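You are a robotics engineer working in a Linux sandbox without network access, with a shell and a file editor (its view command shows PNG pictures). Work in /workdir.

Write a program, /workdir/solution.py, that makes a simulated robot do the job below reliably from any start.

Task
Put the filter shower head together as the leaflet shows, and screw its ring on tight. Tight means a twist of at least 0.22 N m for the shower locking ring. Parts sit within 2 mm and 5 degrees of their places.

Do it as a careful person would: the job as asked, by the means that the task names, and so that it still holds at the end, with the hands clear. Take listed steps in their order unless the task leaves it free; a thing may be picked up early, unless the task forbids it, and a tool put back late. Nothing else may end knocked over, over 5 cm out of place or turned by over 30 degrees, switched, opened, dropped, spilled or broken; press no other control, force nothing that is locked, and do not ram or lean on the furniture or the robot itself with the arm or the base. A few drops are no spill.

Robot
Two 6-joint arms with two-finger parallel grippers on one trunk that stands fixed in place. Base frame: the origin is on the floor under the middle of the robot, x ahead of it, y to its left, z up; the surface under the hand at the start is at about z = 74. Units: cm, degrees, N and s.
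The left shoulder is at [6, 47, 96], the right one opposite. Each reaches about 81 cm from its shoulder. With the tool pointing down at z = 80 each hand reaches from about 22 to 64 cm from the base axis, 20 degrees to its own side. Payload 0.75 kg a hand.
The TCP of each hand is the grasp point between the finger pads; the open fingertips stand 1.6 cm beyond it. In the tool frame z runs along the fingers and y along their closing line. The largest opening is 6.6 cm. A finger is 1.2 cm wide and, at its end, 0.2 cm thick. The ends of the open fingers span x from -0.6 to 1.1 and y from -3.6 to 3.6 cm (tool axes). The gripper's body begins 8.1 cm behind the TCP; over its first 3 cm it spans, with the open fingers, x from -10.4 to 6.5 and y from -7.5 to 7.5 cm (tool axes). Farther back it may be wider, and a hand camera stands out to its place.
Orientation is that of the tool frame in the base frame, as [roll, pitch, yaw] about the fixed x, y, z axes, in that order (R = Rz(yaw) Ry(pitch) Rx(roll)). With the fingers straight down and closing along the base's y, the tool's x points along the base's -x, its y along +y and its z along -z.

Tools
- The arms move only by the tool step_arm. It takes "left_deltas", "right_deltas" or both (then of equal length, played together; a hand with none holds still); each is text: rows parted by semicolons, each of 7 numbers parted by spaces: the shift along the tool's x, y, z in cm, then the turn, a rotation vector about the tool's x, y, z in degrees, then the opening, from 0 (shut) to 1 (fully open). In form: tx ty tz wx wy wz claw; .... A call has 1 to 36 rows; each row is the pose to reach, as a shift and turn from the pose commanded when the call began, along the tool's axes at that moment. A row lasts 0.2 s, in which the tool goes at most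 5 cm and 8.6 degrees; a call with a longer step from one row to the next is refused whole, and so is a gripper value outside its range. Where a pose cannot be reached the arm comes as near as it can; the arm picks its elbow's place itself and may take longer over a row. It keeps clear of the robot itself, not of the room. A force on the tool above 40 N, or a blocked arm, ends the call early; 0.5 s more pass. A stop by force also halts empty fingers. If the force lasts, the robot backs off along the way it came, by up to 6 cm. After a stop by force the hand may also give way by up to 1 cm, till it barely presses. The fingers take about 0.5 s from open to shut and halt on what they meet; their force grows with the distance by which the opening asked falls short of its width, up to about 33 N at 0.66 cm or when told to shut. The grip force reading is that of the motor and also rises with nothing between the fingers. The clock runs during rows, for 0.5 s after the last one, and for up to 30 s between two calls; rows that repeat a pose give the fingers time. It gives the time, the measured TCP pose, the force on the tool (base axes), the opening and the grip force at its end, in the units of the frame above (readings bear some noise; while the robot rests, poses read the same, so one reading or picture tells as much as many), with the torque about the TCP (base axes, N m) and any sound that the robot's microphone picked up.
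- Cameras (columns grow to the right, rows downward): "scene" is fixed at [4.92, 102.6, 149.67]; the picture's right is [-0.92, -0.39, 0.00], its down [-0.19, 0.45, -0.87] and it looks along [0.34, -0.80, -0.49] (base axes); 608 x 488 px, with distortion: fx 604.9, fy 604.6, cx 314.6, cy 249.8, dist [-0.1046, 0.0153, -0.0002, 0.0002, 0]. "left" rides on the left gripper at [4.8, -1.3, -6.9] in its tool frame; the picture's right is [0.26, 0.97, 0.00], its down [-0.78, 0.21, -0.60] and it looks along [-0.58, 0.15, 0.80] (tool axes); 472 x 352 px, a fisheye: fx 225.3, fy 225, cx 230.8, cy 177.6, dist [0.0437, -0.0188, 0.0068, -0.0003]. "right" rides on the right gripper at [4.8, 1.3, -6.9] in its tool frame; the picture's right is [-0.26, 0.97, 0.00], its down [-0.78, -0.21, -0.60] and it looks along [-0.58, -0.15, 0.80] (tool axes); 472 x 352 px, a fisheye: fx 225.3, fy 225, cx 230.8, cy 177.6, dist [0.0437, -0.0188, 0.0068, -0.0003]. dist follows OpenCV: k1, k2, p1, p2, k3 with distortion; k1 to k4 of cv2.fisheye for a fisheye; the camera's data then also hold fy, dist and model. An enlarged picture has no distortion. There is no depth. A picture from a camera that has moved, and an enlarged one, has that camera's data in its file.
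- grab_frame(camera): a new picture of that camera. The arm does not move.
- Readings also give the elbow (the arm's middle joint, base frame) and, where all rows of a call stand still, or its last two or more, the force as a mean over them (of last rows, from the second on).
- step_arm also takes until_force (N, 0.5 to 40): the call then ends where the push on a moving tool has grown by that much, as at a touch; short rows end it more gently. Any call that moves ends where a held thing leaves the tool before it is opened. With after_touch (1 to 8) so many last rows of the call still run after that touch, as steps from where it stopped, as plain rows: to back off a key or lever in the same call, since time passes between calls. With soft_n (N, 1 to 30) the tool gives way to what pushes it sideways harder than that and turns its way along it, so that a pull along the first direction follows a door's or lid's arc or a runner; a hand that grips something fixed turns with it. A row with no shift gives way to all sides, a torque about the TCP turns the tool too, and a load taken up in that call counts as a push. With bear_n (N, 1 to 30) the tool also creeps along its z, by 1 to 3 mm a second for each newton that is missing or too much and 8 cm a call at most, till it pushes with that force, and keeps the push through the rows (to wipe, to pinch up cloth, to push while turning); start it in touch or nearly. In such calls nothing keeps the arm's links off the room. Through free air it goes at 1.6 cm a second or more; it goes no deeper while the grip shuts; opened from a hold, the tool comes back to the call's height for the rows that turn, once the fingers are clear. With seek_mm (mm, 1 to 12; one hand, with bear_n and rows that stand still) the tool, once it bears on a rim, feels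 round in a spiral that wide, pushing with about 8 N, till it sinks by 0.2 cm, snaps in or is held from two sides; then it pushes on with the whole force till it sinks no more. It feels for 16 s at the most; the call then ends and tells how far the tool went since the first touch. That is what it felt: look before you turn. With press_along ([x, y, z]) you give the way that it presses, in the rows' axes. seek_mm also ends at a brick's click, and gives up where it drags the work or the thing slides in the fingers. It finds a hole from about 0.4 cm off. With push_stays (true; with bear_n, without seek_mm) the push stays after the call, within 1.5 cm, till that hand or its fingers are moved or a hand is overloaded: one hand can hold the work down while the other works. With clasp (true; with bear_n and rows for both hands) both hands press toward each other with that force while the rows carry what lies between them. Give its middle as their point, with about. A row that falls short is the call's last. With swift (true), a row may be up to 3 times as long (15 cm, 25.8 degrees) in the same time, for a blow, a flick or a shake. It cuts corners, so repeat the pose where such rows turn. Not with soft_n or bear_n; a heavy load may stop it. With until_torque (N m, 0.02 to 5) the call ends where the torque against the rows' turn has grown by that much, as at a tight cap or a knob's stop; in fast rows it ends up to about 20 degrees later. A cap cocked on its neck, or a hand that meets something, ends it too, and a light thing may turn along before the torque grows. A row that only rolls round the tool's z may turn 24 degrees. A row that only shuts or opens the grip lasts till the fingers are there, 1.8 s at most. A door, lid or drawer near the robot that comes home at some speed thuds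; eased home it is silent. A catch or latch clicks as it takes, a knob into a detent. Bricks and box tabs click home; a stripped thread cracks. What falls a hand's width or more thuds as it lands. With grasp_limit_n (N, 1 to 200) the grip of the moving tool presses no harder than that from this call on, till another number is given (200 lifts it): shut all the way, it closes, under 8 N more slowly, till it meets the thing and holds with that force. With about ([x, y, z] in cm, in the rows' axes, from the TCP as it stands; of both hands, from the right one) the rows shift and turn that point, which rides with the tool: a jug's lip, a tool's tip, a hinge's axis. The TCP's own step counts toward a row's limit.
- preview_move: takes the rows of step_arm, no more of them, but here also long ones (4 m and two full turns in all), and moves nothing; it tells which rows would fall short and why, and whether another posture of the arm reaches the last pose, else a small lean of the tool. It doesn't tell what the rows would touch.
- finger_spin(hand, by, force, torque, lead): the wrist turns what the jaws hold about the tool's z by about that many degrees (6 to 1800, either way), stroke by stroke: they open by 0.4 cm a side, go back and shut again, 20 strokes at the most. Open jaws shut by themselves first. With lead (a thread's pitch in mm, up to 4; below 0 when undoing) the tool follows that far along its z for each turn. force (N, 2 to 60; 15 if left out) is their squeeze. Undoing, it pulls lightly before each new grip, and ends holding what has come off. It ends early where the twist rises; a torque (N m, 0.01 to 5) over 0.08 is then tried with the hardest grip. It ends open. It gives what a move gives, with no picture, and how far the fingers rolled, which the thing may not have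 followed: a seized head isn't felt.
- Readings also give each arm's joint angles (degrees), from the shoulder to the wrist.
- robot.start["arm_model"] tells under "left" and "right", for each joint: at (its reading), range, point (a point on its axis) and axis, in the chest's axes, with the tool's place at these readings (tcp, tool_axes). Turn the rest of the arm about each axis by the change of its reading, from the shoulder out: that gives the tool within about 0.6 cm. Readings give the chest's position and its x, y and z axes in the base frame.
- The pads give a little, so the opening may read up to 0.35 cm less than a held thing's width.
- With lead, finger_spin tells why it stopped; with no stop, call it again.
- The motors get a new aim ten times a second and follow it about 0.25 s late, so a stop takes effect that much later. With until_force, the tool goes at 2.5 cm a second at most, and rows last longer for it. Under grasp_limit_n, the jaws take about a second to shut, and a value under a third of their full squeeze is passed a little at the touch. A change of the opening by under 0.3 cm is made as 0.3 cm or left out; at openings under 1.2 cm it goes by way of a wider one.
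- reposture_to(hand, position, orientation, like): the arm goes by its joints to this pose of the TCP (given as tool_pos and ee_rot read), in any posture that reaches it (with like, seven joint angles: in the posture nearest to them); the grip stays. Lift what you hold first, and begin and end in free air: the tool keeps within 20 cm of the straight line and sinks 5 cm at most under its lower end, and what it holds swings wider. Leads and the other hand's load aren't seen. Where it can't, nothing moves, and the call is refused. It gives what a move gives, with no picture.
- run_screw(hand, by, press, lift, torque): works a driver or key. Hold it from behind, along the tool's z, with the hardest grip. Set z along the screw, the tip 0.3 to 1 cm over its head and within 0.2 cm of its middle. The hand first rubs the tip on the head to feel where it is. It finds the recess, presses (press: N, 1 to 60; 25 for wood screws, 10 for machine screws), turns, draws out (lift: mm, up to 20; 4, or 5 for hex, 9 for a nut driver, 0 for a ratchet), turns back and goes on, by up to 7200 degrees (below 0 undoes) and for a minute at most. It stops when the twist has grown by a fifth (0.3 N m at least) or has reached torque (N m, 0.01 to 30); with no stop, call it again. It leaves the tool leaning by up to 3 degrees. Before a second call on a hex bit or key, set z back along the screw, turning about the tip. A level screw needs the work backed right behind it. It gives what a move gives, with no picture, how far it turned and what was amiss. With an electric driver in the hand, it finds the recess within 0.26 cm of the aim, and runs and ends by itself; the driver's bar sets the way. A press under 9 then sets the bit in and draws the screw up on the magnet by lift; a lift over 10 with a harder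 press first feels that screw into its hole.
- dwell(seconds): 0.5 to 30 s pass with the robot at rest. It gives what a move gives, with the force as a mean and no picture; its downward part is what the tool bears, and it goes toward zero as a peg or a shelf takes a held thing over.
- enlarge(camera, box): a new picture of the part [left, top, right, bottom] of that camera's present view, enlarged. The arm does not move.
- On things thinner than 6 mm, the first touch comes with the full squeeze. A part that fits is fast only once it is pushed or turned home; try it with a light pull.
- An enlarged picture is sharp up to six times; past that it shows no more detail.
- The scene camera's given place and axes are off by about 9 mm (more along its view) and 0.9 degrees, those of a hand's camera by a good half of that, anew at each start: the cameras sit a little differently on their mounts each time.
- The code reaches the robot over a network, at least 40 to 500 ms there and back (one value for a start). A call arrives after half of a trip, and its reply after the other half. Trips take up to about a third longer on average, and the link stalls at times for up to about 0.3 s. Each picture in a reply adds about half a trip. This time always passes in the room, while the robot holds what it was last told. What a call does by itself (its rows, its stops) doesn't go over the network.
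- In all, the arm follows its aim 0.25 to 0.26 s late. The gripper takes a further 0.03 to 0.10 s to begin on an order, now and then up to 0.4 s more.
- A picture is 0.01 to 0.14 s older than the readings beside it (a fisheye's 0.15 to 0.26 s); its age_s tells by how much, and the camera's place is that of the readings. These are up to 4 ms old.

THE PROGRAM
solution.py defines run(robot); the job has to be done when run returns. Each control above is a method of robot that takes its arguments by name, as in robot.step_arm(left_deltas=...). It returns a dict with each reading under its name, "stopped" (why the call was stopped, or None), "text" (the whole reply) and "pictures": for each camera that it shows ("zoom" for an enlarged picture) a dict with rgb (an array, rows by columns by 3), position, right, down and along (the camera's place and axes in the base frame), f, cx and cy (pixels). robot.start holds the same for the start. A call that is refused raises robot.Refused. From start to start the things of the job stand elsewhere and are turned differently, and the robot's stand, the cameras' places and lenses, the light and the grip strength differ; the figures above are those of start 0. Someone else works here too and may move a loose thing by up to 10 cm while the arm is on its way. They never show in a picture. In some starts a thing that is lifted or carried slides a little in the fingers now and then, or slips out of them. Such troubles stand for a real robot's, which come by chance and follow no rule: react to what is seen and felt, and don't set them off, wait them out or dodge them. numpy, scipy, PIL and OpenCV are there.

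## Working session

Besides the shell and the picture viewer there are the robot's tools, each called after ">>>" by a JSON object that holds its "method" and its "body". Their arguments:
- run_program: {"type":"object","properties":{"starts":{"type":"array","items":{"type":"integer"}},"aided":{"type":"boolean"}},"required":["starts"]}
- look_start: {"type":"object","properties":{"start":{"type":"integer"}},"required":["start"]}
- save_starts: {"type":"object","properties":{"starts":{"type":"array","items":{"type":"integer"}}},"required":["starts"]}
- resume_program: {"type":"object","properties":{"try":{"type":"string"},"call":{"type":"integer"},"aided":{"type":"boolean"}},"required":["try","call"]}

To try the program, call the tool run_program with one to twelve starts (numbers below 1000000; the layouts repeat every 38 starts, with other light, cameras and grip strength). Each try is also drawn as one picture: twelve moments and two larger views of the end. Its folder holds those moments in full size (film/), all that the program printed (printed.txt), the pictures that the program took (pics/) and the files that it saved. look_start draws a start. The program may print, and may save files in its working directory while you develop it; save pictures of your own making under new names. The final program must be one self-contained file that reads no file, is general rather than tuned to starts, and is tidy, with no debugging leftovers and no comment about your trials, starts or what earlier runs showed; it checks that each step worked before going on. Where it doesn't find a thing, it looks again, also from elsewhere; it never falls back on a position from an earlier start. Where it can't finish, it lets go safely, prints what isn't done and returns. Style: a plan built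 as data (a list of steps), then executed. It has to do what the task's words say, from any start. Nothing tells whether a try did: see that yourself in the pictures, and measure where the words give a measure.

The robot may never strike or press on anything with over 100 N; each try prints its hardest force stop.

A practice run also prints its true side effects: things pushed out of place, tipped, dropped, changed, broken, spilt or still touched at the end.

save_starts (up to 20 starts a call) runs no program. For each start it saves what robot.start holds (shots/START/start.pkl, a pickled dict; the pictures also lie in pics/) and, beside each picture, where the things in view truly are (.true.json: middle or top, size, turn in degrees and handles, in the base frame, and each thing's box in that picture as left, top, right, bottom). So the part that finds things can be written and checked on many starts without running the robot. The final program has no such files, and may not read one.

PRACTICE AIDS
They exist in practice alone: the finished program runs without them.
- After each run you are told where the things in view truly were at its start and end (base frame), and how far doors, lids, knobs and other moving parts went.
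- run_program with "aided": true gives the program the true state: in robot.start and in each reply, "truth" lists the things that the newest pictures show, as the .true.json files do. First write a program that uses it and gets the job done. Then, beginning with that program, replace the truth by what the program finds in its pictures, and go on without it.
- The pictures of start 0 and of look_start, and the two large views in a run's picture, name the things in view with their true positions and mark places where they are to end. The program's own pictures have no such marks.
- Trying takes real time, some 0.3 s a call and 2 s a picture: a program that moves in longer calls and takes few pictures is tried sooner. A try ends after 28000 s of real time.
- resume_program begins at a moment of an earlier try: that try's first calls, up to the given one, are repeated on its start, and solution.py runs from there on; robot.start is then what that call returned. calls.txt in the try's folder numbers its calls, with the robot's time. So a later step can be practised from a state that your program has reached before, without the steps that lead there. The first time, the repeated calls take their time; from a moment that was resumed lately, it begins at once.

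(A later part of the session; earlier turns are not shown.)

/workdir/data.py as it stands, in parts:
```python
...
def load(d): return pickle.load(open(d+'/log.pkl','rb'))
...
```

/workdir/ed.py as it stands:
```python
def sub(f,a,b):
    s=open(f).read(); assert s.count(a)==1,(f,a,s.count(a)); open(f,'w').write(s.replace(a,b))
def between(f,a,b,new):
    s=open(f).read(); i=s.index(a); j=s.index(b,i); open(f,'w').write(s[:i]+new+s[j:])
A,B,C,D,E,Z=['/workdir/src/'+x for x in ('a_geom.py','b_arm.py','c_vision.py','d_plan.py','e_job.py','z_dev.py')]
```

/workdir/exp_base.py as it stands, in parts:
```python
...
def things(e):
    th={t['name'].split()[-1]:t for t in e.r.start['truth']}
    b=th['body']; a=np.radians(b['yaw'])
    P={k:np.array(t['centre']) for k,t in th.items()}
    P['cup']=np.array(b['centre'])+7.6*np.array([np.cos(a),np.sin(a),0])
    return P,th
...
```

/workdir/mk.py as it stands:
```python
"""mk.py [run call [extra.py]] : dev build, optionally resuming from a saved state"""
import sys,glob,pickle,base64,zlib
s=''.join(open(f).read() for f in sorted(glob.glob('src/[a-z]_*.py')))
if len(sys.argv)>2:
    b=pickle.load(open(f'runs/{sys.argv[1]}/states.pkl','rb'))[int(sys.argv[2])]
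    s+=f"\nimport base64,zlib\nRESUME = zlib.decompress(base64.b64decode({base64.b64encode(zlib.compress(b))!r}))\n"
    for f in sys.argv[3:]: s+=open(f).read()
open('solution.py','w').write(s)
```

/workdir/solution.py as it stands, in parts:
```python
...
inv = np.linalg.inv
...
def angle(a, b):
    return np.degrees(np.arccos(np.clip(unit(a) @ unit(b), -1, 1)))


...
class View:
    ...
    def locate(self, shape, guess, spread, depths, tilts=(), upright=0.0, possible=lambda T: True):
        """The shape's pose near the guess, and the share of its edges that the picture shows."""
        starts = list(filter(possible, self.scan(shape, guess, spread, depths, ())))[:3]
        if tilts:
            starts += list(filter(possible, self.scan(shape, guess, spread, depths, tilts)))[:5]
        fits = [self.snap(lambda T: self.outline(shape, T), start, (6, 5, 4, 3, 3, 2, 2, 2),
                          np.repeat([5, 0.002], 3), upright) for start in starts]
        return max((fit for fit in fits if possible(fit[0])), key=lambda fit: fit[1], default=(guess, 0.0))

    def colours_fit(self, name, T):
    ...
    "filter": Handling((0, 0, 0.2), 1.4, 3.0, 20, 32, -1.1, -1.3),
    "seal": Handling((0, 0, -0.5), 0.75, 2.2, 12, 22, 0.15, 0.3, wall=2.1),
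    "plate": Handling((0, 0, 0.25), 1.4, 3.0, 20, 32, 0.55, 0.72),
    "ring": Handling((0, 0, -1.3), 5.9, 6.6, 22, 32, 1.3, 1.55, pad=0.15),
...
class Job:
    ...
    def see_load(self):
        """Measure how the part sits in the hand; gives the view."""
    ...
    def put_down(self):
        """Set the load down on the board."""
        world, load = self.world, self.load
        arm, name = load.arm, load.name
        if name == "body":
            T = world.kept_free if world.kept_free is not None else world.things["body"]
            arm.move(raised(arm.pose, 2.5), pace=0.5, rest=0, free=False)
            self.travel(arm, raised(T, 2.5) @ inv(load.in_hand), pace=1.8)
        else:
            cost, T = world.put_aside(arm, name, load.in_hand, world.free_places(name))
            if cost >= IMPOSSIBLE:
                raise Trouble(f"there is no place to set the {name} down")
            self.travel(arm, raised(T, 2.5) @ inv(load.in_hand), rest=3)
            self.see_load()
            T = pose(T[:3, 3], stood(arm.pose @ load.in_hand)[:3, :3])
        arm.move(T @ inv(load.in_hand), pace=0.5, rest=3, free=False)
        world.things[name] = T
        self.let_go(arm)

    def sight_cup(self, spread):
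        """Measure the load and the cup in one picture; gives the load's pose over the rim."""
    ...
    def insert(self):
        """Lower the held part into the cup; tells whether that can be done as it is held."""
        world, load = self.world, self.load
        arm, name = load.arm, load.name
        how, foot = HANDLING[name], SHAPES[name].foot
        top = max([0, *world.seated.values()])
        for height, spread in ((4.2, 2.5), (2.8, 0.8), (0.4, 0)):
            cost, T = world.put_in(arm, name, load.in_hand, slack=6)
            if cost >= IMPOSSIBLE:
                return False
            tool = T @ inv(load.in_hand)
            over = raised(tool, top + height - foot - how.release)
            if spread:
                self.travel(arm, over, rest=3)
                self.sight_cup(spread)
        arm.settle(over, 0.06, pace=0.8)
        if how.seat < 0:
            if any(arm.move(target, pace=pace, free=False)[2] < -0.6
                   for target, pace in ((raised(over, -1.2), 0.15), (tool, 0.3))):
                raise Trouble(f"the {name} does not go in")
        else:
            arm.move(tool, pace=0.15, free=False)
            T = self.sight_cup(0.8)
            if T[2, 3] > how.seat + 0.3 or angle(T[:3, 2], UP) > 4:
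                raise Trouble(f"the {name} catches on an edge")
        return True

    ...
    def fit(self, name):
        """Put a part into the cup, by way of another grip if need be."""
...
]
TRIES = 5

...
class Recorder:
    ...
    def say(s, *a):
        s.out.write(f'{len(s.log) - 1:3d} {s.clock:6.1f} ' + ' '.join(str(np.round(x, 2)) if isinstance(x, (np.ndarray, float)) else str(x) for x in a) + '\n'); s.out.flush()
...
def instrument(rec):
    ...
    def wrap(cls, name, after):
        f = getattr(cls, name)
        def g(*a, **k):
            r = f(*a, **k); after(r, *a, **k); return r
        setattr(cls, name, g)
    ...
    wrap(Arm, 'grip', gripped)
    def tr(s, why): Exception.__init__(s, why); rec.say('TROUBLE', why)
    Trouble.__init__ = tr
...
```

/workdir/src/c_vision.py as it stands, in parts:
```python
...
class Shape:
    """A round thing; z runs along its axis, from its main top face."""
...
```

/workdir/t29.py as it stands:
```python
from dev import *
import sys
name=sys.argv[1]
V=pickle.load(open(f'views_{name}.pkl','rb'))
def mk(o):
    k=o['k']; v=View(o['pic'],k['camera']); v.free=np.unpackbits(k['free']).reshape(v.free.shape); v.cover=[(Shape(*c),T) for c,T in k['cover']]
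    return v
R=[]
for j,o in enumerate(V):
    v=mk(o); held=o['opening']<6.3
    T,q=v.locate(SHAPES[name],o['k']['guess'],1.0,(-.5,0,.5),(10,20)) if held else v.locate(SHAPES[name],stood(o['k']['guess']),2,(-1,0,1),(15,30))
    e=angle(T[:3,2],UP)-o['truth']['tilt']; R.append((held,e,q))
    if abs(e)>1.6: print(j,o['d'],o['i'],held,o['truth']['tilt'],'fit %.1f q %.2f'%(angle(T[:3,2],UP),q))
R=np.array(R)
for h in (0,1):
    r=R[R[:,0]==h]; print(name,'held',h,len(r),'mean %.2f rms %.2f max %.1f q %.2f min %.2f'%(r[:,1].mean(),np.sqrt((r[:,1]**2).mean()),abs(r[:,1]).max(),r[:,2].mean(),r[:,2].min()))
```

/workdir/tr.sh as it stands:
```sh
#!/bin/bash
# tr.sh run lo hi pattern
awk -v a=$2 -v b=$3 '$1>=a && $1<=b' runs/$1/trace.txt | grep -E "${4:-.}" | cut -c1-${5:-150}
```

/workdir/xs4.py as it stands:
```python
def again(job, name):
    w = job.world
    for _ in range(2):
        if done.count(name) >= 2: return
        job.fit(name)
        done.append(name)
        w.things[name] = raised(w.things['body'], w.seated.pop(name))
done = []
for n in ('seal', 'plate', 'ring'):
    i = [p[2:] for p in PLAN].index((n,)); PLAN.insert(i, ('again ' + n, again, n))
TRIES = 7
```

View /workdir/pics/m.png

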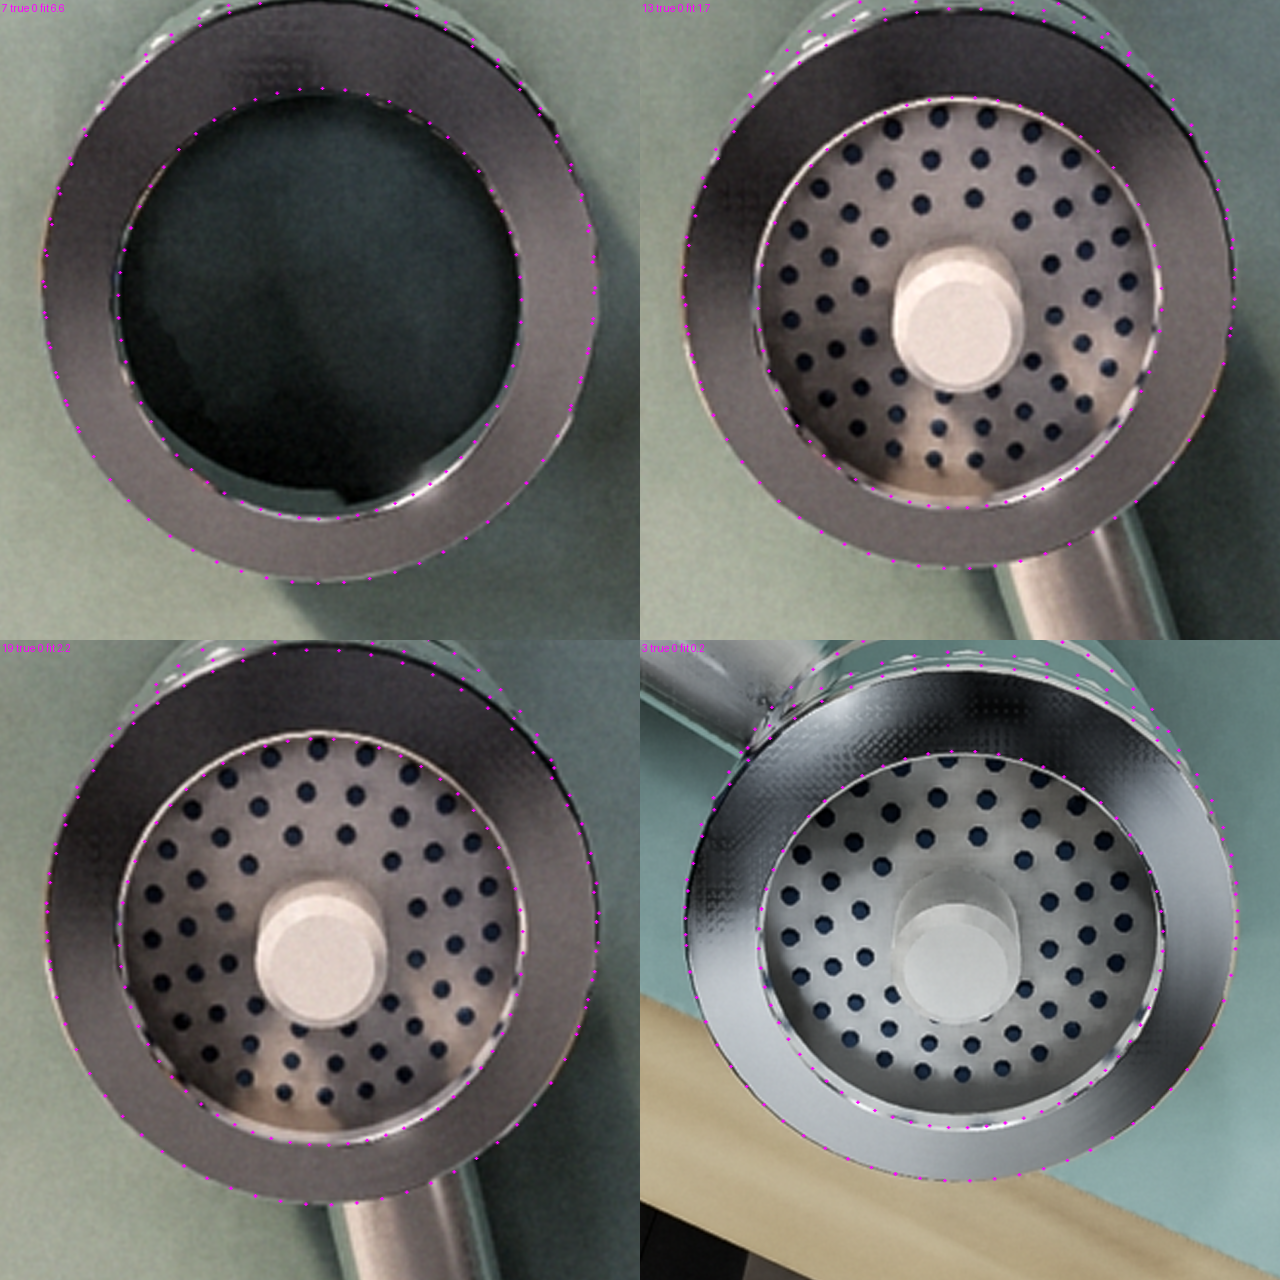

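```bash
cd /workdir; python3 - <<'E'
from ed import *
between(C,'    "plate": Shape(','    "body": Shape(','''    "plate": Shape([(2.52, -0.15), (2.507, -0.29), (0.696, 0.915), (0.54, 1.09), (0.697, 0)],
                   [(0, 2.507, -0.29, -0.15), (0, 2.3, -0.2, 0), (0, 0.696, 0, 0.915), (0, 0.54, 0, 1.09),
                    (0, 1.7, -0.7, -0.2)]),
    "ring": Shape([(2.89, 0), (2.15, 0), (2.06, -0.1), (2.95, -0.3), (2.93, -1.93)],
                  [(2.15, 2.89, -0.2, 0), (2.06, 2.89, -0.25, -0.1), (2.6, 2.93, -1.93, -0.3), (2.65, 2.85, -1.96, 0)]),
''')
E
python3 t29.py plate & python3 t28.py ring > o1.txt; python3 t29.py ring >> o1.txt; wait; cat o1.txt
```

```text
plate held 0 19 mean 0.50 rms 0.52 max 0.7 q 0.72 min 0.68
plate held 1 43 mean -0.41 rms 0.71 max 1.3 q 0.74 min 0.69
34 held 13
[[2.89, -0.0], [2.151, -0.004], [2.073, -0.164], [2.944, -0.354], [2.932, -1.911]] 0.0177 [(2777, 0.81), (3055, 0.77), (3060, 0.48), (1326, 0.43), (987, 0.63)]
[[2.89, -0.0], [2.154, -0.003], [2.081, -0.203], [2.94, -0.382], [2.933, -1.899]] 0.0178 [(2782, 0.83), (3056, 0.77), (3060, 0.6), (1324, 0.45), (989, 0.63)]
[[2.89, -0.0], [2.156, -0.002], [2.087, -0.221], [2.937, -0.393], [2.933, -1.894]] 0.0174 [(2779, 0.83), (3056, 0.78), (3060, 0.65), (1327, 0.46), (989, 0.63)]
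[[2.89, -0.0], [2.159, -0.004], [2.091, -0.23], [2.935, -0.397], [2.931, -1.892]] 0.017 [(2780, 0.83), (3054, 0.78), (3060, 0.66), (1328, 0.48), (994, 0.63)]
was [(2.89, 0), (2.15, 0), (2.06, -0.1), (2.95, -0.3), (2.93, -1.93)]
3 016_start5 34 False 0 fit 1.6 q 0.58
7 019_start2 288 False 0 fit 1.8 q 0.49
13 019_start2 312 False 0 fit 1.7 q 0.64
18 019_start2 332 False 0 fit 2.1 q 0.55
19 019_start2 334 False 0 fit 1.7 q 0.67
30 019_start3 18 False 0 fit 1.9 q 0.49
ring held 0 21 mean 0.97 rms 1.15 max 2.1 q 0.57 min 0.45
ring held 1 15 mean 0.12 rms 0.64 max 1.2 q 0.53 min 0.42
```

```bash
cd /workdir; python3 - <<'E'
from ed import *
between(C,'    "ring": Shape(','    "body": Shape(','''    "ring": Shape([(2.89, 0), (2.155, 0), (2.08, -0.26), (2.93, -1.91)],
                  [(2.155, 2.89, -0.2, 0), (2.08, 2.89, -0.26, -0.08), (2.6, 2.93, -1.91, -0.3), (2.65, 2.85, -1.96, 0)]),
''')
E
python3 t28.py ring > o1.txt & python3 t29.py ring; wait; cat o1.txt
```

```text
ring held 0 21 mean 0.78 rms 0.88 max 1.6 q 0.65 min 0.50
ring held 1 15 mean 0.25 rms 0.50 max 0.9 q 0.69 min 0.52
34 held 13
[[2.89, -0.0], [2.162, -0.007], [2.111, -0.278], [2.929, -1.909]] 0.0148 [(2781, 0.84), (3054, 0.77), (1969, 0.56), (990, 0.64)]
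[[2.89, -0.0], [2.164, -0.009], [2.119, -0.289], [2.932, -1.909]] 0.0143 [(2782, 0.84), (3055, 0.78), (1965, 0.65), (990, 0.65)]
[[2.89, -0.0], [2.166, -0.01], [2.123, -0.294], [2.932, -1.912]] 0.014 [(2780, 0.84), (3052, 0.78), (1965, 0.66), (989, 0.65)]
[[2.89, -0.0], [2.166, -0.011], [2.124, -0.295], [2.934, -1.907]] 0.0138 [(2782, 0.84), (3053, 0.77), (1964, 0.66), (994, 0.65)]
was [(2.89, 0), (2.155, 0), (2.08, -0.26), (2.93, -1.91)]
```

```bash
cd /workdir; python3 - <<'E'
from ed import *
between(C,'    "ring": Shape(','    "body": Shape(','''    "ring": Shape([(2.89, 0), (2.165, 0), (2.12, -0.29), (2.93, -1.91)],
                  [(2.165, 2.89, -0.2, 0), (2.12, 2.89, -0.29, -0.06), (2.6, 2.93, -1.91, -0.3), (2.65, 2.85, -1.96, 0)]),
''')
E
python3 t29.py ring & (./tr.sh 019_start3 0 420 'held|ALIGN|OPENED|SEAT|TROUBLE|choose|LIE|FOUND|PUTDOWN|DONE|fit (stack|body)|handle|hsnap' 150 | awk 'NR>18' | head -110); wait
```

```text
 51   80.3    fit body 0.7 [42.84 -5.61 79.35] [-0.1  0.4] moved [ 0.06  0.4  -0.45]
 52   80.3    handle 0.58 -101.25
 52   80.3 DONE lay the body within reach from call 16
 52   80.3 choose strainer right (60, 0)
 55   89.6 choose strainer right (60, 10)
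 63  101.6    held strainer [ 0.37 -0.01  1.91] [-14.5   0.2]
 63  101.6    fit body 0.59 [42.94 -5.94 79.92] [0.2 0.1] moved [ 0.1  -0.33  0.57]
 63  101.6 ALIGN strainer [-0.57  0.25  4.22] 4.51 bo[44.1, 1.9]/0/79.8/-100 st[43.1, -5.1]/0/85.4/-146
 65  103.6    held strainer [ 0.35 -0.02  1.9 ] [-9.5 -0.9]
 65  103.6    fit body 0.63 [42.9  -5.96 79.92] [0.2 0.1] moved [-0.04 -0.02 -0.01]
 65  103.6 ALIGN strainer [-0.02 -0.08  3.29] 5.3 bo[44.1, 1.9]/0/79.8/-100 st[42.6, -5.6]/5/84.7/-146
 75  119.2 OPENED bo[44.1, 1.9]/0/79.8/-100 st[42.8, -5.7]/0/77.7/-142
 79  123.8 SEAT strainer True
 79  123.8 DONE put the strainer in from call 53
 79  123.8 choose filter left (330, 30)
 82  131.7 choose filter left (330, 20)
 84  133.7 TROUBLE the filter is not where it was
 90  140.3 DONE find the body and the parts from call 88
 90  140.3 choose filter left (330, 20)
 93  145.4 choose filter left (330, 20)
103  160.6    held filter [0.42 0.   1.93] [-19.1   0.2]
103  160.6    fit stack 0.6 [42.74 -5.54 79.6 ] [-0.3  0.8] moved [-0.16  0.42 -0.32]
103  160.6 ALIGN filter [-0.23 -0.36  6.38] 0.59 bo[43.9, 1.7]/0/79.8/-100 fi[42.3, -5.5]/1/87.3/164
105  162.7    held filter [0.42 0.01 1.93] [-19.2   0.1]
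105  162.7    fit stack 0.59 [42.79 -5.5  79.61] [-0.4  0.9] moved [0.05 0.04 0.01]
105  162.7 ALIGN filter [0.16 0.2  5.03] 0.69 bo[43.9, 1.7]/0/79.8/-100 fi[42.8, -6.0]/1/85.9/158
113  176.2 OPENED bo[43.9, 1.7]/0/79.8/-100 fi[42.6, -5.8]/0/79.5/159
117  183.8 SEAT filter True
117  183.8 DONE put the filter in from call 91
117  183.8 choose seal right (45, 0)
120  191.8 choose seal right (45, 0)
128  204.3    held seal [ 0.26 -2.28  1.31] [0.1 4.3]
128  204.3    fit stack 0.53 [42.69 -6.04 79.95] [ 0.1 -0. ] moved [-0.09 -0.53  0.35]
128  204.3 ALIGN seal [-0.53  0.34  4.33] 4.76 bo[43.9, 1.7]/0/79.8/-100 se[42.9, -5.3]/0/84.6/-3
130  206.4    held seal [ 0.27 -2.27  1.28] [0.4 4. ]
130  206.4    fit stack 0.55 [42.7  -6.02 79.97] [ 0. -0.] moved [0.01 0.01 0.01]
130  206.4 ALIGN seal [ 0.04 -0.07  3.37] 0.21 bo[43.9, 1.7]/0/79.8/-100 se[42.4, -5.8]/4/83.9/-4
134  212.7    held seal [ 0.29 -2.23  1.23] [0.6 3.6]
134  212.7    fit stack 0.54 [42.68 -6.   80.07] [ 0.1 -0. ] moved [-0.03  0.02  0.1 ]
134  212.7 ALIGN seal [-0.09  0.16  0.2 ] 0.44 bo[43.9, 1.7]/0/79.8/-100 se[42.6, -5.7]/4/80.7/-4
136  215.6 OPENED bo[43.9, 1.7]/0/79.8/-100 se[42.6, -5.7]/0/80.1/-4
140  219.7 SEAT seal True
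140  219.7 choose seal right (150, 0)
142  222.0 choose seal right (150, 0)
150  234.1    held seal [ 0.27 -2.26  1.37] [-0.2  4. ]
150  234.1    fit stack 0.52 [42.63 -6.28 79.91] [0.1 0.1] moved [-0.05 -0.28 -0.16]
150  234.1 ALIGN seal [-0.21  0.17  5.35] 4.32 bo[44.0, 1.5]/0/79.8/-101 se[42.5, -5.8]/1/85.6/-10
152  236.1    held seal [ 0.28 -2.25  1.35] [-0.1  4. ]
152  236.1    fit stack 0.58 [42.62 -6.24 79.9 ] [0.1 0.1] moved [-0.01  0.04 -0.01]
152  236.1 ALIGN seal [-0.1   0.03  3.47] 0.22 bo[44.0, 1.5]/0/79.8/-101 se[42.4, -5.9]/4/83.9/-8
160  247.6    held seal [ 0.3  -2.22  1.28] [0.2 3. ]
160  247.6    fit stack 0.5 [42.63 -6.22 79.85] [0.  0.1] moved [ 0.01  0.01 -0.04]
160  247.6 ALIGN seal [-0.13 -0.17  0.41] 1.17 bo[44.0, 1.5]/0/79.8/-101 se[42.2, -5.8]/5/80.7/-10
162  250.0 OPENED bo[44.0, 1.5]/0/79.8/-101 se[42.4, -5.9]/6/80.7/-10
166  254.2 SEAT seal False
166  254.2 TROUBLE the seal is not seated
168  257.4 choose seal right (135, 0)
170  259.0 choose seal right (135, 0)
183  277.3    held seal [ 0.26 -2.25  1.57] [-0.   6.3]
183  277.3    fit stack 0.57 [42.64 -6.27 79.91] [0.1 0.1] moved [ 0.01 -0.05  0.06]
183  277.3 ALIGN seal [-0.12  0.18  4.53] 6.5 bo[44.0, 1.5]/0/79.8/-101 se[42.6, -5.9]/2/84.8/-12
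185  279.6    held seal [ 0.27 -2.24  1.55] [0.  6.1]
185  279.6    fit stack 0.6 [42.6  -6.26 79.89] [0.2 0.1] moved [-0.04  0.02 -0.03]
185  279.6 ALIGN seal [-0.04 -0.1   3.79] 0.43 bo[44.0, 1.5]/0/79.8/-101 se[42.3, -5.9]/4/84.2/-6
193  290.6    held seal [ 0.3  -2.2   1.51] [0.3 5.8]
193  290.6    fit stack 0.5 [42.64 -6.26 79.81] [ 0.1 -0.1] moved [ 0.04 -0.01 -0.08]
193  290.6 ALIGN seal [-0.15 -0.11  0.69] 0.9 bo[44.0, 1.5]/0/79.8/-101 se[42.4, -5.8]/5/81.0/-10
193  290.6 TROUBLE the seal catches on an edge
197  295.8    held seal [ 0.26 -2.25  1.58] [-0.   5.6]
197  295.8    fit stack 0.58 [42.59 -6.26 79.9 ] [0.1 0.1] moved [-0.06  0.01  0.09]
197  295.8 ALIGN seal [-0.14  0.41  5.16] 0.18 bo[44.0, 1.5]/0/79.8/-101 se[42.8, -6.0]/4/85.6/-15
199  298.1    held seal [ 0.26 -2.25  1.59] [0.1 5.7]
199  298.1    fit stack 0.6 [42.62 -6.25 79.89] [0.2 0.1] moved [ 0.03  0.01 -0.01]
199  298.1 ALIGN seal [-0.16 -0.18  3.53] 0.36 bo[44.0, 1.5]/0/79.8/-101 se[42.3, -5.8]/4/83.9/-5
207  309.3    held seal [ 0.3  -2.2   1.51] [0.1 5.2]
207  309.3    fit stack 0.5 [42.65 -6.29 79.86] [ 0.1 -0.1] moved [ 0.03 -0.04 -0.03]
207  309.3 ALIGN seal [-0.15 -0.1   0.68] 0.7 bo[44.0, 1.5]/0/79.8/-101 se[42.5, -5.8]/5/81.0/-7
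207  309.3 TROUBLE the seal catches on an edge
211  315.3    held seal [ 0.26 -2.25  1.61] [-0.1  5.2]
215  323.1 PUTDOWN
215  323.1 LIE 8.24 [42.78 -6.02 79.8 ] -80.0 []
215  323.1 choose body right (180, 10)
217  326.4    fit stack 0.59 [42.62 -6.31 79.89] [-0.   0.2] moved [-0.02 -0.02  0.03]
218  326.4    handle 0.79 -99.0
218  326.4 choose body right (180, 10)
220  331.2    hsnap 0.8 [ 0.06 -0.01  0.  ]
228  343.7 OPENED bo[41.6, 2.0]/0/79.8/-82
230  346.6 PUTDOWN
232  348.9    fit stack 0.54 [42.87 -5.93 79.94] [-0.1  0. ] moved [0.1  0.08 0.14]
233  348.9    handle 0.7 -80.25
233  348.9 DONE lay the body within reach from call 210
233  348.9 choose seal right (195, 0)
235  352.8 choose seal right (180, 0)
245  368.6    held seal [ 0.31 -2.28  1.25] [0.8 3.8]
245  368.6    fit stack 0.51 [42.76 -5.77 79.94] [-0. -0.] moved [-0.12  0.16 -0.  ]
245  368.6 ALIGN seal [0.11 0.14 5.09] 4.69 bo[41.6, 2.0]/0/79.8/-82 se[42.7, -5.6]/0/85.3/-49
247  370.7    held seal [ 0.31 -2.28  1.26] [1.  3.8]
247  370.7    fit stack 0.57 [42.76 -5.75 79.94] [-0.  0.] moved [-0.    0.02  0.  ]
247  370.7 ALIGN seal [0.16 0.06 3.54] 0.18 bo[41.6, 2.0]/0/79.8/-82 se[42.6, -5.7]/5/84.0/-50
255  382.5    held seal [ 0.32 -2.25  1.15] [0.1 4.4]
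255  382.5    fit stack 0.59 [42.69 -5.76 80.22] [ 0.1 -0. ] moved [-0.07 -0.    0.28]
255  382.5 ALIGN seal [-0.06 -0.16  0.1 ] 1.16 bo[41.6, 2.0]/0/79.8/-82 se[42.3, -5.5]/4/80.8/-51
257  385.4 OPENED bo[41.6, 2.0]/0/79.8/-81 se[42.4, -5.5]/10/81.0/-51
261  389.5 SEAT seal False
261  389.5 TROUBLE the seal is not seated
263  392.8 choose seal right (135, 0)
265  394.7 choose seal right (120, 0)
275  409.3    held seal [ 0.29 -2.27  1.36] [0.8 5.3]
275  409.3    fit stack 0.56 [42.73 -5.87 79.92] [ 0.1 -0. ] moved [ 0.04 -0.12 -0.3 ]
275  409.3 ALIGN seal [0.14 0.06 4.72] 5.12 bo[41.7, 1.9]/0/79.8/-82 se[42.6, -5.7]/0/85.0/-53
ring held 0 21 mean 0.71 rms 0.78 max 1.3 q 0.69 min 0.56
ring held 1 15 mean 0.24 rms 0.51 max 1.0 q 0.73 min 0.53
```

```bash
cd /workdir; grep -h -E "TROUBLE| step_arm " runs/*/trace.txt | sed -E 's/^ *[0-9]+ +[0-9.]+ //' | cut -c1-110 | sort | uniq -c | sort -rn | head -50; grep -l -i -E "left the|slip" runs/*/trace.txt runs/*/printed.txt; ls runs/019_start2; cat runs/019_start2/printed.txt
```

```text
     19 TROUBLE the seal is not seated
     19 TROUBLE not found: body
     10 TROUBLE not found: seal
      9 TROUBLE the plate catches on an edge
      9 TROUBLE the fingers missed the seal
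      6 TROUBLE the seal is not where it was
      5 TROUBLE the right camera does not show the fingers clearly
      4 TROUBLE the filter is not where it was
      4 TROUBLE the body is not where it was
      3 step_arm stopped in row 4 (left hand): the held thing left the tool; the commanded pose is now the measured on
      3 TROUBLE the seal catches on an edge
      3 TROUBLE the left arm was stopped: stopped in row 4 (left hand): the held thing left the tool; the commanded po
      2 step_arm stopped in row 3 (left hand): the held thing left the tool; the commanded pose is now the measured on
      2 TROUBLE the strainer is not where it was
      2 TROUBLE the left arm was stopped: stopped in row 3 (left hand): the held thing left the tool; the commanded po
      1 step_arm stopped in row 5 (right hand): the held thing left the tool; the commanded pose is now the measured o
      1 step_arm stopped in row 4 (right hand): the held thing left the tool; the commanded pose is now the measured o
      1 step_arm stopped in row 32 (right hand): the torque grew by the amount asked; the commanded pose is now the me
      1 step_arm stopped in row 10 (right hand): the torque grew by the amount asked; the commanded pose is now the me
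      1 step_arm stopped in row 1 (right hand): the held thing left the tool; the commanded pose is now the measured o
      1 TROUBLE the strainer does not go in
      1 TROUBLE the ring is not where it was
      1 TROUBLE the ring is not seated
      1 TROUBLE the right arm was stopped: stopped in row 5 (right hand): the held thing left the tool; the commanded 
      1 TROUBLE the right arm was stopped: stopped in row 4 (right hand): the held thing left the tool; the commanded 
      1 TROUBLE the fingers missed the ring
      1 TROUBLE the filter does not go in
runs/014_start0/trace.txt
runs/014_start18/trace.txt
runs/014_start2/trace.txt
runs/014_start5/trace.txt
runs/014_start0/printed.txt
runs/014_start18/printed.txt
runs/014_start2/printed.txt
calls.txt
film
film.png
log.pkl
notes.pkl
pics
printed.txt
solution.py
states.pkl
trace.txt
Could not again seal: the seal is not seated
Could not again plate: the plate catches on an edge
Could not put the spray plate on: the plate catches on an edge
```

```bash
cd /workdir; grep -B4 -A8 "held thing left" runs/014_start*/trace.txt | grep -v TROUBLE | cut -c1-175 | head -70
```

```text
runs/014_start0/trace.txt- 58   92.6    hsnap 0.74 [0.09 0.05 0.  ]
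runs/014_start0/trace.txt- 59   94.8       move l [44.3 11.4 81.7] miss [-0.1   0.03 -0.12] q [-43.  44.  70.   1.  66.  21.] 
runs/014_start0/trace.txt- 60   97.1       move l [44.3 11.4 79.2] miss [ 0.02 -0.01  0.05] q [-43.  46.  72.   1.  63.  21.] 
runs/014_start0/trace.txt- 61   98.8    grip left 0.0 -> 2.29 32.9
runs/014_start0/trace.txt: 62  100.9 step_arm stopped in row 3 (left hand): the held thing left the tool; the commanded pose is now the measured one
runs/014_start0/trace.txt- 63  102.4    grip left 0.0 -> 0.0 23.2
runs/014_start0/trace.txt- 64  104.2    grip left 0.9 -> 1.0 0.0
runs/014_start0/trace.txt- 65  105.7       move l [44.3 11.3 88.9] miss [0.12 0.   0.26] q [-43.  40.  65.   0.  77.  21.] [0.3, 0.0, -7.7]
runs/014_start0/trace.txt- 66  107.2       move l [44.2 11.3 89.6] miss [0.1  0.04 0.22] q [-43.  39.  64.   0.  78.  21.] 
runs/014_start0/trace.txt- 67  109.9       move r [ 30. -16. 110.] miss [-0.31 -0.28  0.86] q [ 56. -13. 105. -10.  57.  41.] 
runs/014_start0/trace.txt- 69  109.9    fit stack 0.18 [30.93  1.93 78.22] [-0. -0.] moved [-0.16 -0.26 -0.97]
runs/014_start0/trace.txt- 70  109.9    fit stack 0.09 [57.26 33.56 77.51] [0.1 0. ] moved [-1.92  1.31 -1.09]
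runs/014_start0/trace.txt- 71  109.9    fit stack 0.08 [39.1  17.01 78.63] [-0.  0.] moved [-1.05 -0.68 -1.17]
--
runs/014_start0/trace.txt- 95  144.7       move l [44.  11.5 79.2] miss [-0.02 -0.06  0.17] q [-43.  46.  73.   1.  62.  20.] 
runs/014_start0/trace.txt- 96  146.4       move l [44.  11.5 79.2] miss [-0.05 -0.09  0.14] q [-43.  46.  73.   1.  62.  20.] 
runs/014_start0/trace.txt- 97  148.2       move l [44.  11.5 79.2] miss [ 0.14 -0.02  0.09] q [-43.  46.  73.   1.  62.  20.] 
runs/014_start0/trace.txt- 98  149.9    grip left 0.0 -> 2.26 32.4
runs/014_start0/trace.txt: 99  151.9 step_arm stopped in row 3 (left hand): the held thing left the tool; the commanded pose is now the measured one
runs/014_start0/trace.txt-100  153.4    grip left 0.0 -> 0.0 26.0
runs/014_start0/trace.txt-101  155.0    grip left 0.9 -> 1.0 0.0
runs/014_start0/trace.txt-102  156.6       move l [43.8 11.5 88.6] miss [0.11 0.01 0.17] q [-43.  38.  68.   0.  75.  20.] [0.1, -0.6, -7.7]
runs/014_start0/trace.txt-103  158.1       move l [43.7 11.5 89.4] miss [ 0.07 -0.02  0.11] q [-43.  38.  67.   0.  77.  20.] 
runs/014_start0/trace.txt-104  161.0       move r [ 30. -16. 110.] miss [ 0.01 -0.   -0.18] q [ 57. -15. 105. -12.  57.  43.] 
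runs/014_start0/trace.txt-106  161.0    fit stack 0.09 [30.53  1.15 79.61] [-0. -0.] moved [-0.54 -0.81  0.43]
runs/014_start0/trace.txt-107  161.0    fit stack 0.1 [55.4  31.29 78.1 ] [-0.  0.] moved [-2.33 -0.25 -0.55]
runs/014_start0/trace.txt-108  161.0    fit stack 0.08 [38.87 17.19 78.29] [0. 0.] moved [-0.81 -0.53 -1.51]
--
runs/014_start0/trace.txt-128  187.6    hsnap 0.75 [0.11 0.06 0.  ]
runs/014_start0/trace.txt-129  190.1       move l [43.7 11.7 81.7] miss [-0.13 -0.09  0.15] q [-43.  43.  73.   1.  65.  19.] 
runs/014_start0/trace.txt-130  192.2       move l [43.7 11.7 79.2] miss [0.03 0.03 0.05] q [-43.  45.  74.   1.  62.  19.] 
runs/014_start0/trace.txt-131  193.9    grip left 0.0 -> 2.29 32.3
runs/014_start0/trace.txt:132  196.1 step_arm stopped in row 4 (left hand): the held thing left the tool; the commanded pose is now the measured one
runs/014_start0/trace.txt-133  197.6    grip left 0.0 -> 0.0 23.3
runs/014_start0/trace.txt-134  199.4    grip left 0.9 -> 1.0 0.0
runs/014_start0/trace.txt-135  200.9       move l [43.6 11.8 88.6] miss [-0.03  0.11  0.16] q [-43.  38.  69.   1.  75.  19.] [-0.8, -0.7, -7.5]
runs/014_start0/trace.txt-136  202.4       move l [43.6 11.7 89.4] miss [0.02 0.12 0.02] q [-43.  37.  67.   1.  76.  19.] 
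runs/014_start0/trace.txt-137  205.4       move r [ 30. -16. 110.] miss [ 0.02 -0.08 -0.32] q [ 57. -15. 105. -12.  57.  43.] 
runs/014_start0/trace.txt-139  205.4    fit stack 0.07 [30.93  2.59 77.5 ] [ 0. -0.] moved [-0.14  0.38 -1.68]
runs/014_start0/trace.txt-140  205.4    fit stack 0.1 [55.29 31.31 78.07] [0. 0.] moved [-2.44 -0.24 -0.58]
runs/014_start0/trace.txt-141  205.4    fit stack 0.09 [38.31 17.05 78.64] [0. 0.] moved [-1.13 -0.68 -1.16]
--
runs/014_start0/trace.txt-162  233.2    hsnap 0.74 [0.1  0.06 0.  ]
runs/014_start0/trace.txt-163  235.6       move l [43.4 11.9 81.7] miss [-0.03  0.02 -0.01] q [-43.  42.  74.   1.  64.  18.] 
runs/014_start0/trace.txt-164  238.0       move l [43.4 11.9 79.2] miss [0.07 0.07 0.08] q [-43.  45.  75.   1.  61.  18.] 
runs/014_start0/trace.txt-165  239.8    grip left 0.0 -> 2.33 32.7
runs/014_start0/trace.txt:166  242.0 step_arm stopped in row 4 (left hand): the held thing left the tool; the commanded pose is now the measured one
runs/014_start0/trace.txt-167  243.5    grip left 0.0 -> 0.0 24.4
runs/014_start0/trace.txt-168  245.2    grip left 0.9 -> 1.0 0.0
runs/014_start0/trace.txt-169  246.8       move l [43.3 11.8 88.9] miss [0.09 0.02 0.17] q [-43.  37.  70.   0.  74.  19.] [-0.9, 0.7, -7.9]
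runs/014_start0/trace.txt-170  248.4       move l [43.2 11.8 89.7] miss [0.03 0.02 0.14] q [-43.  36.  69.   0.  76.  19.] 
runs/014_start0/trace.txt-171  251.3       move r [ 30. -16. 110.] miss [-0.06 -0.05 -0.32] q [ 57. -15. 105. -12.  57.  43.] 
runs/014_start0/trace.txt-173  251.3    fit stack 0.03 [30.99  2.19 78.04] [ 0. -0.] moved [-0.08 -0.01 -1.14]
runs/014_start0/trace.txt-174  251.3    fit stack 0.08 [54.7  31.96 78.56] [-0. -0.] moved [-2.79 -0.32 -0.04]
runs/014_start0/trace.txt-175  251.3    fit stack 0.09 [38.42 18.3  77.88] [0. 0.] moved [-0.79  0.58 -1.92]
--
runs/014_start0/trace.txt-195  278.2    hsnap 0.71 [0.05 0.03 0.  ]
runs/014_start0/trace.txt-196  280.6       move l [43.  12.2 81.7] miss [0.25 0.14 0.06] q [-44.  41.  76.   1.  63.  17.] 
runs/014_start0/trace.txt-197  282.9       move l [43.  12.2 79.2] miss [-0.09 -0.07  0.06] q [-43.  44.  76.   1.  61.  18.] 
runs/014_start0/trace.txt-198  284.7    grip left 0.0 -> 2.33 33.2
runs/014_start0/trace.txt:199  287.0 step_arm stopped in row 4 (left hand): the held thing left the tool; the commanded pose is now the measured one
--
runs/014_start18/trace.txt-141  203.1       move r [30.3  1.1 86.7] miss [-0.12  0.27  0.14] q [64. 42. 62. -3. 74. -3.] 
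runs/014_start18/trace.txt-142  203.1    fit seal 0.77 [32.19 -0.48 85.11] [-5.   2.1] moved [-0.12 -0.25 -0.33]
runs/014_start18/trace.txt-142  203.1    held seal [ 0.45 -2.12  1.46] [0.8 4.7]
runs/014_start18/trace.txt-142  203.1    fit stack 0.57 [32.24  0.24 79.9 ] [0.2 0.2] moved [ 0.05  0.18 -0.64]
runs/014_start18/trace.txt:143  205.4 step_arm stopped in row 4 (right hand): the held thing left the tool; the commanded pose is now the measured one
runs/014_start18/trace.txt-144  206.6    grip right 0.0 -> 0.0 25.9
runs/014_start18/trace.txt-145  208.0    grip right 0.9 -> 1.0 0.0
runs/014_start18/trace.txt-146  209.2       move r [31.   2.  88.2] miss [-0.08  0.06  0.01] q [62. 44. 56.  2. 79.  6.] [0.3, -0.3, -6.6]
```

```bash
cd /workdir; python3 - <<'E'
from ed import *
sub(D,'12, 22, 0.15, 0.3, wall=2.1)','12, 22, 0.3, 0.3, wall=2.1)')
sub(D,'20, 32, 0.55, 0.72)','20, 32, 0.55, 0.58)')
sub(C,'''        return max((fit for fit in fits if possible(fit[0])), key=lambda fit: fit[1], default=(guess, 0.0))
''','''        return max((fit for fit in fits if possible(fit[0])), default=(guess, 0.0),
                   key=lambda fit: fit[1] - 0.003 * min(angle(fit[0][:3, 2], guess[:3, 2]), 10))
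''')
sub(E,'''            T = self.sight_cup(0.8)
''','''            self.see_load()
            T = inv(world.things["body"]) @ arm.pose @ load.in_hand
''')
sub(Z,'''    def tr(s, why)''','''    def settled(r, arm, *a, **k):
        job = J[0]
        if job.load and job.load.arm is arm and 'truth' in rec.start:
            keep = job.load.in_hand, job.world.things['body']; rec.say('LOW', r)
            try: job.sight_cup(0.5)
            except Trouble: pass
            job.load.in_hand, job.world.things['body'] = keep
    wrap(Arm, 'settle', settled)
    def tr(s, why)''')
sub(E,'TRIES = 5','TRIES = 8')
E
sed -i 's/^TRIES = 7/TRIES = 8/; s/for n in (.seal., .plate., .ring.)/for n in ("seal", "plate")/' xs4.py; python3 mk.py; cat xs4.py >> solution.py
```

```text
(no output)
```

>>> {"method": "run_program", "body": {"starts": [18,3,7,5], "aided": true}}

```text
start 18: the program ran to its end; ended at 635 s after 432 calls; force stops 0; side effects: none; picture: runs/020_start18/film.png
truly, at the start (base frame, cm): hand shower body middle [38.5, 1.4, 77.5], turned 16.0 degrees; mesh strainer middle [31.1, -21.4, 76.1], turned 96.0 degrees; bead filter middle [49.2, -10.7, 76.8], turned 122.0 degrees; shower seal middle [52.6, -19.2, 75.6], turned 143.0 degrees; spray plate middle [38.3, -28.2, 74.9], turned -117.0 degrees; shower locking ring middle [35.0, -10.2, 76.2], turned -90.0 degrees; green work board middle [41.4, -2.7, 74.6], turned -90.0 degrees; shower head leaflet middle [70.4, -1.3, 87.3], turned -95.0 degrees
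truly, at the end (base frame, cm): hand shower body middle [31.2, 7.8, 77.5], turned -77.0 degrees; mesh strainer middle [32.9, 0.4, 76.7], turned 115.0 degrees; bead filter middle [32.9, 0.4, 77.9], turned 135.0 degrees; shower seal middle [33.0, 0.4, 79.7], turned 164.0 degrees; spray plate middle [33.0, 0.4, 80.6], turned -162.0 degrees; shower locking ring middle [32.9, 0.4, 79.7], turned -78.0 degrees; boat funnel middle [39.5, 58.5, 76.2], turned -90.0 degrees; boat funnel middle [39.5, 64.0, 76.2], turned -90.0 degrees; funnel crown middle [31.5, 66.1, 74.6], turned -90.0 degrees; upper deck middle [48.5, 65.0, 75.0], turned -90.0 degrees; funnel crown middle [31.5, 72.3, 74.6], turned -90.0 degrees; green work board middle [41.4, -2.7, 74.6], turned -90.0 degrees; wheelhouse middle [39.5, 71.5, 75.2], turned -80.0 degrees
Could not put the seal in: the seal catches on an edge
Could not put the seal in: the seal catches on an edge
Could not again plate: the plate catches on an edge
Could not again plate: the plate catches on an edge
Could not again plate: the plate catches on an edge
Could not put the spray plate on: the plate catches on an edge
Could not put the spray plate on: the plate catches on an edge

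start 3: the program ran to its end; ended at 720 s after 469 calls; force stops 0; side effects: none; picture: runs/020_start3/film.png
truly, at the start (base frame, cm): hand shower body middle [49.9, 7.2, 77.5], turned -66.0 degrees; mesh strainer middle [38.1, 2.2, 76.1], turned -134.0 degrees; bead filter middle [61.0, 4.9, 76.8], turned -172.0 degrees; shower seal middle [48.1, -14.0, 75.6], turned -4.0 degrees; spray plate middle [41.1, -17.7, 76.1], turned 176.0 degrees; shower locking ring middle [45.3, -7.1, 76.2], turned -91.0 degrees; green work board middle [51.9, 0.2, 74.6], turned -91.0 degrees
truly, at the end (base frame, cm): hand shower body middle [40.9, 1.2, 77.5], turned -80.0 degrees; mesh strainer middle [42.3, -6.3, 76.7], turned -120.0 degrees; bead filter middle [42.2, -6.3, 77.9], turned 177.0 degrees; spray plate middle [42.2, -6.3, 80.6], turned 169.0 degrees; shower locking ring middle [42.3, -6.3, 79.7], turned -87.0 degrees; boat funnel middle [49.5, 63.5, 76.2], turned -90.0 degrees; funnel crown middle [41.5, 71.1, 74.6], turned -90.0 degrees
Could not again seal: the seal catches on an edge
Could not put the seal in: the seal catches on an edge
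Could not again plate: the plate catches on an edge
Could not again plate: the plate catches on an edge
Could not put the spray plate on: the plate catches on an edge

start 7: the program ran to its end; ended at 634 s after 447 calls; force stops 0; side effects: none; picture: runs/020_start7/film.png
truly, at the start (base frame, cm): hand shower body middle [43.9, 17.6, 77.5], turned -66.0 degrees; mesh strainer middle [30.8, -8.0, 75.8], turned 113.0 degrees; bead filter middle [56.0, 12.0, 76.8], turned 157.0 degrees; shower seal middle [44.2, -10.1, 75.6], turned -147.0 degrees; spray plate middle [52.5, -11.3, 76.1], turned 99.0 degrees; shower locking ring middle [39.4, 3.3, 76.2], turned -91.0 degrees; green work board middle [46.0, 10.7, 74.6], turned -91.0 degrees
truly, at the end (base frame, cm): hand shower body middle [36.5, 4.4, 77.5], turned -84.0 degrees; mesh strainer middle [37.3, -3.2, 76.7], turned 55.0 degrees; shower seal middle [37.3, -3.1, 79.7], turned -144.0 degrees; spray plate middle [37.3, -3.2, 80.6], turned 106.0 degrees; shower locking ring middle [37.3, -3.1, 79.7], turned -109.0 degrees; green work board middle [46.1, 10.7, 74.6], turned -91.0 degrees
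Could not put the strainer in: the strainer does not go in
Could not again seal: the seal catches on an edge
Could not again seal: the seal catches on an edge
Could not again seal: the seal catches on an edge
Could not again seal: the seal catches on an edge
Could not again seal: the seal catches on an edge

start 5: the program ran to its end; ended at 168 s after 98 calls; force stops 0; side effects: shower strainer is still touched; shower strainer does not stay where it was left; picture: runs/020_start5/film.png
truly, at the start (base frame, cm): hand shower body middle [35.7, 18.5, 77.5], turned -84.0 degrees; mesh strainer middle [51.3, 7.7, 76.1], turned -174.0 degrees; bead filter middle [49.4, 22.0, 76.8], turned 169.0 degrees; shower seal middle [29.0, -21.2, 74.4], turned -73.0 degrees; spray plate middle [35.4, -8.5, 76.1], turned 166.0 degrees; shower locking ring middle [45.2, -2.9, 76.2], turned -79.0 degrees; green work board middle [39.8, 7.5, 74.6], turned -86.0 degrees; shower head leaflet middle [69.0, 5.2, 87.3], turned -94.0 degrees; boat funnel middle [39.5, 68.5, 76.2], turned -90.0 degrees
truly, at the end (base frame, cm): hand shower body middle [32.0, 6.1, 77.5], turned -94.0 degrees; mesh strainer middle [38.5, -1.8, 81.6], turned 161.0 degrees; bead filter middle [49.4, 22.0, 76.8], turned 169.0 degrees; shower seal middle [29.0, -21.2, 74.4], turned -73.0 degrees; spray plate middle [35.4, -8.5, 76.1], turned 166.0 degrees; shower locking ring middle [45.2, -2.9, 76.2], turned -79.0 degrees; green work board middle [39.8, 7.5, 74.6], turned -86.0 degrees; shower head leaflet middle [69.0, 5.2, 87.3], turned -94.0 degrees
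Could not put the strainer in: the strainer does not go in
Could not put the strainer in: the strainer does not go in
Could not put the strainer in: the strainer does not show in the hand
Could not put the strainer in: the strainer does not show in the hand
Could not put the strainer in: the strainer does not show in the hand
Could not put the strainer in: the strainer does not show in the hand
Could not put the strainer in: the strainer does not show in the hand
Could not put the strainer in: the strainer does not show in the hand
```

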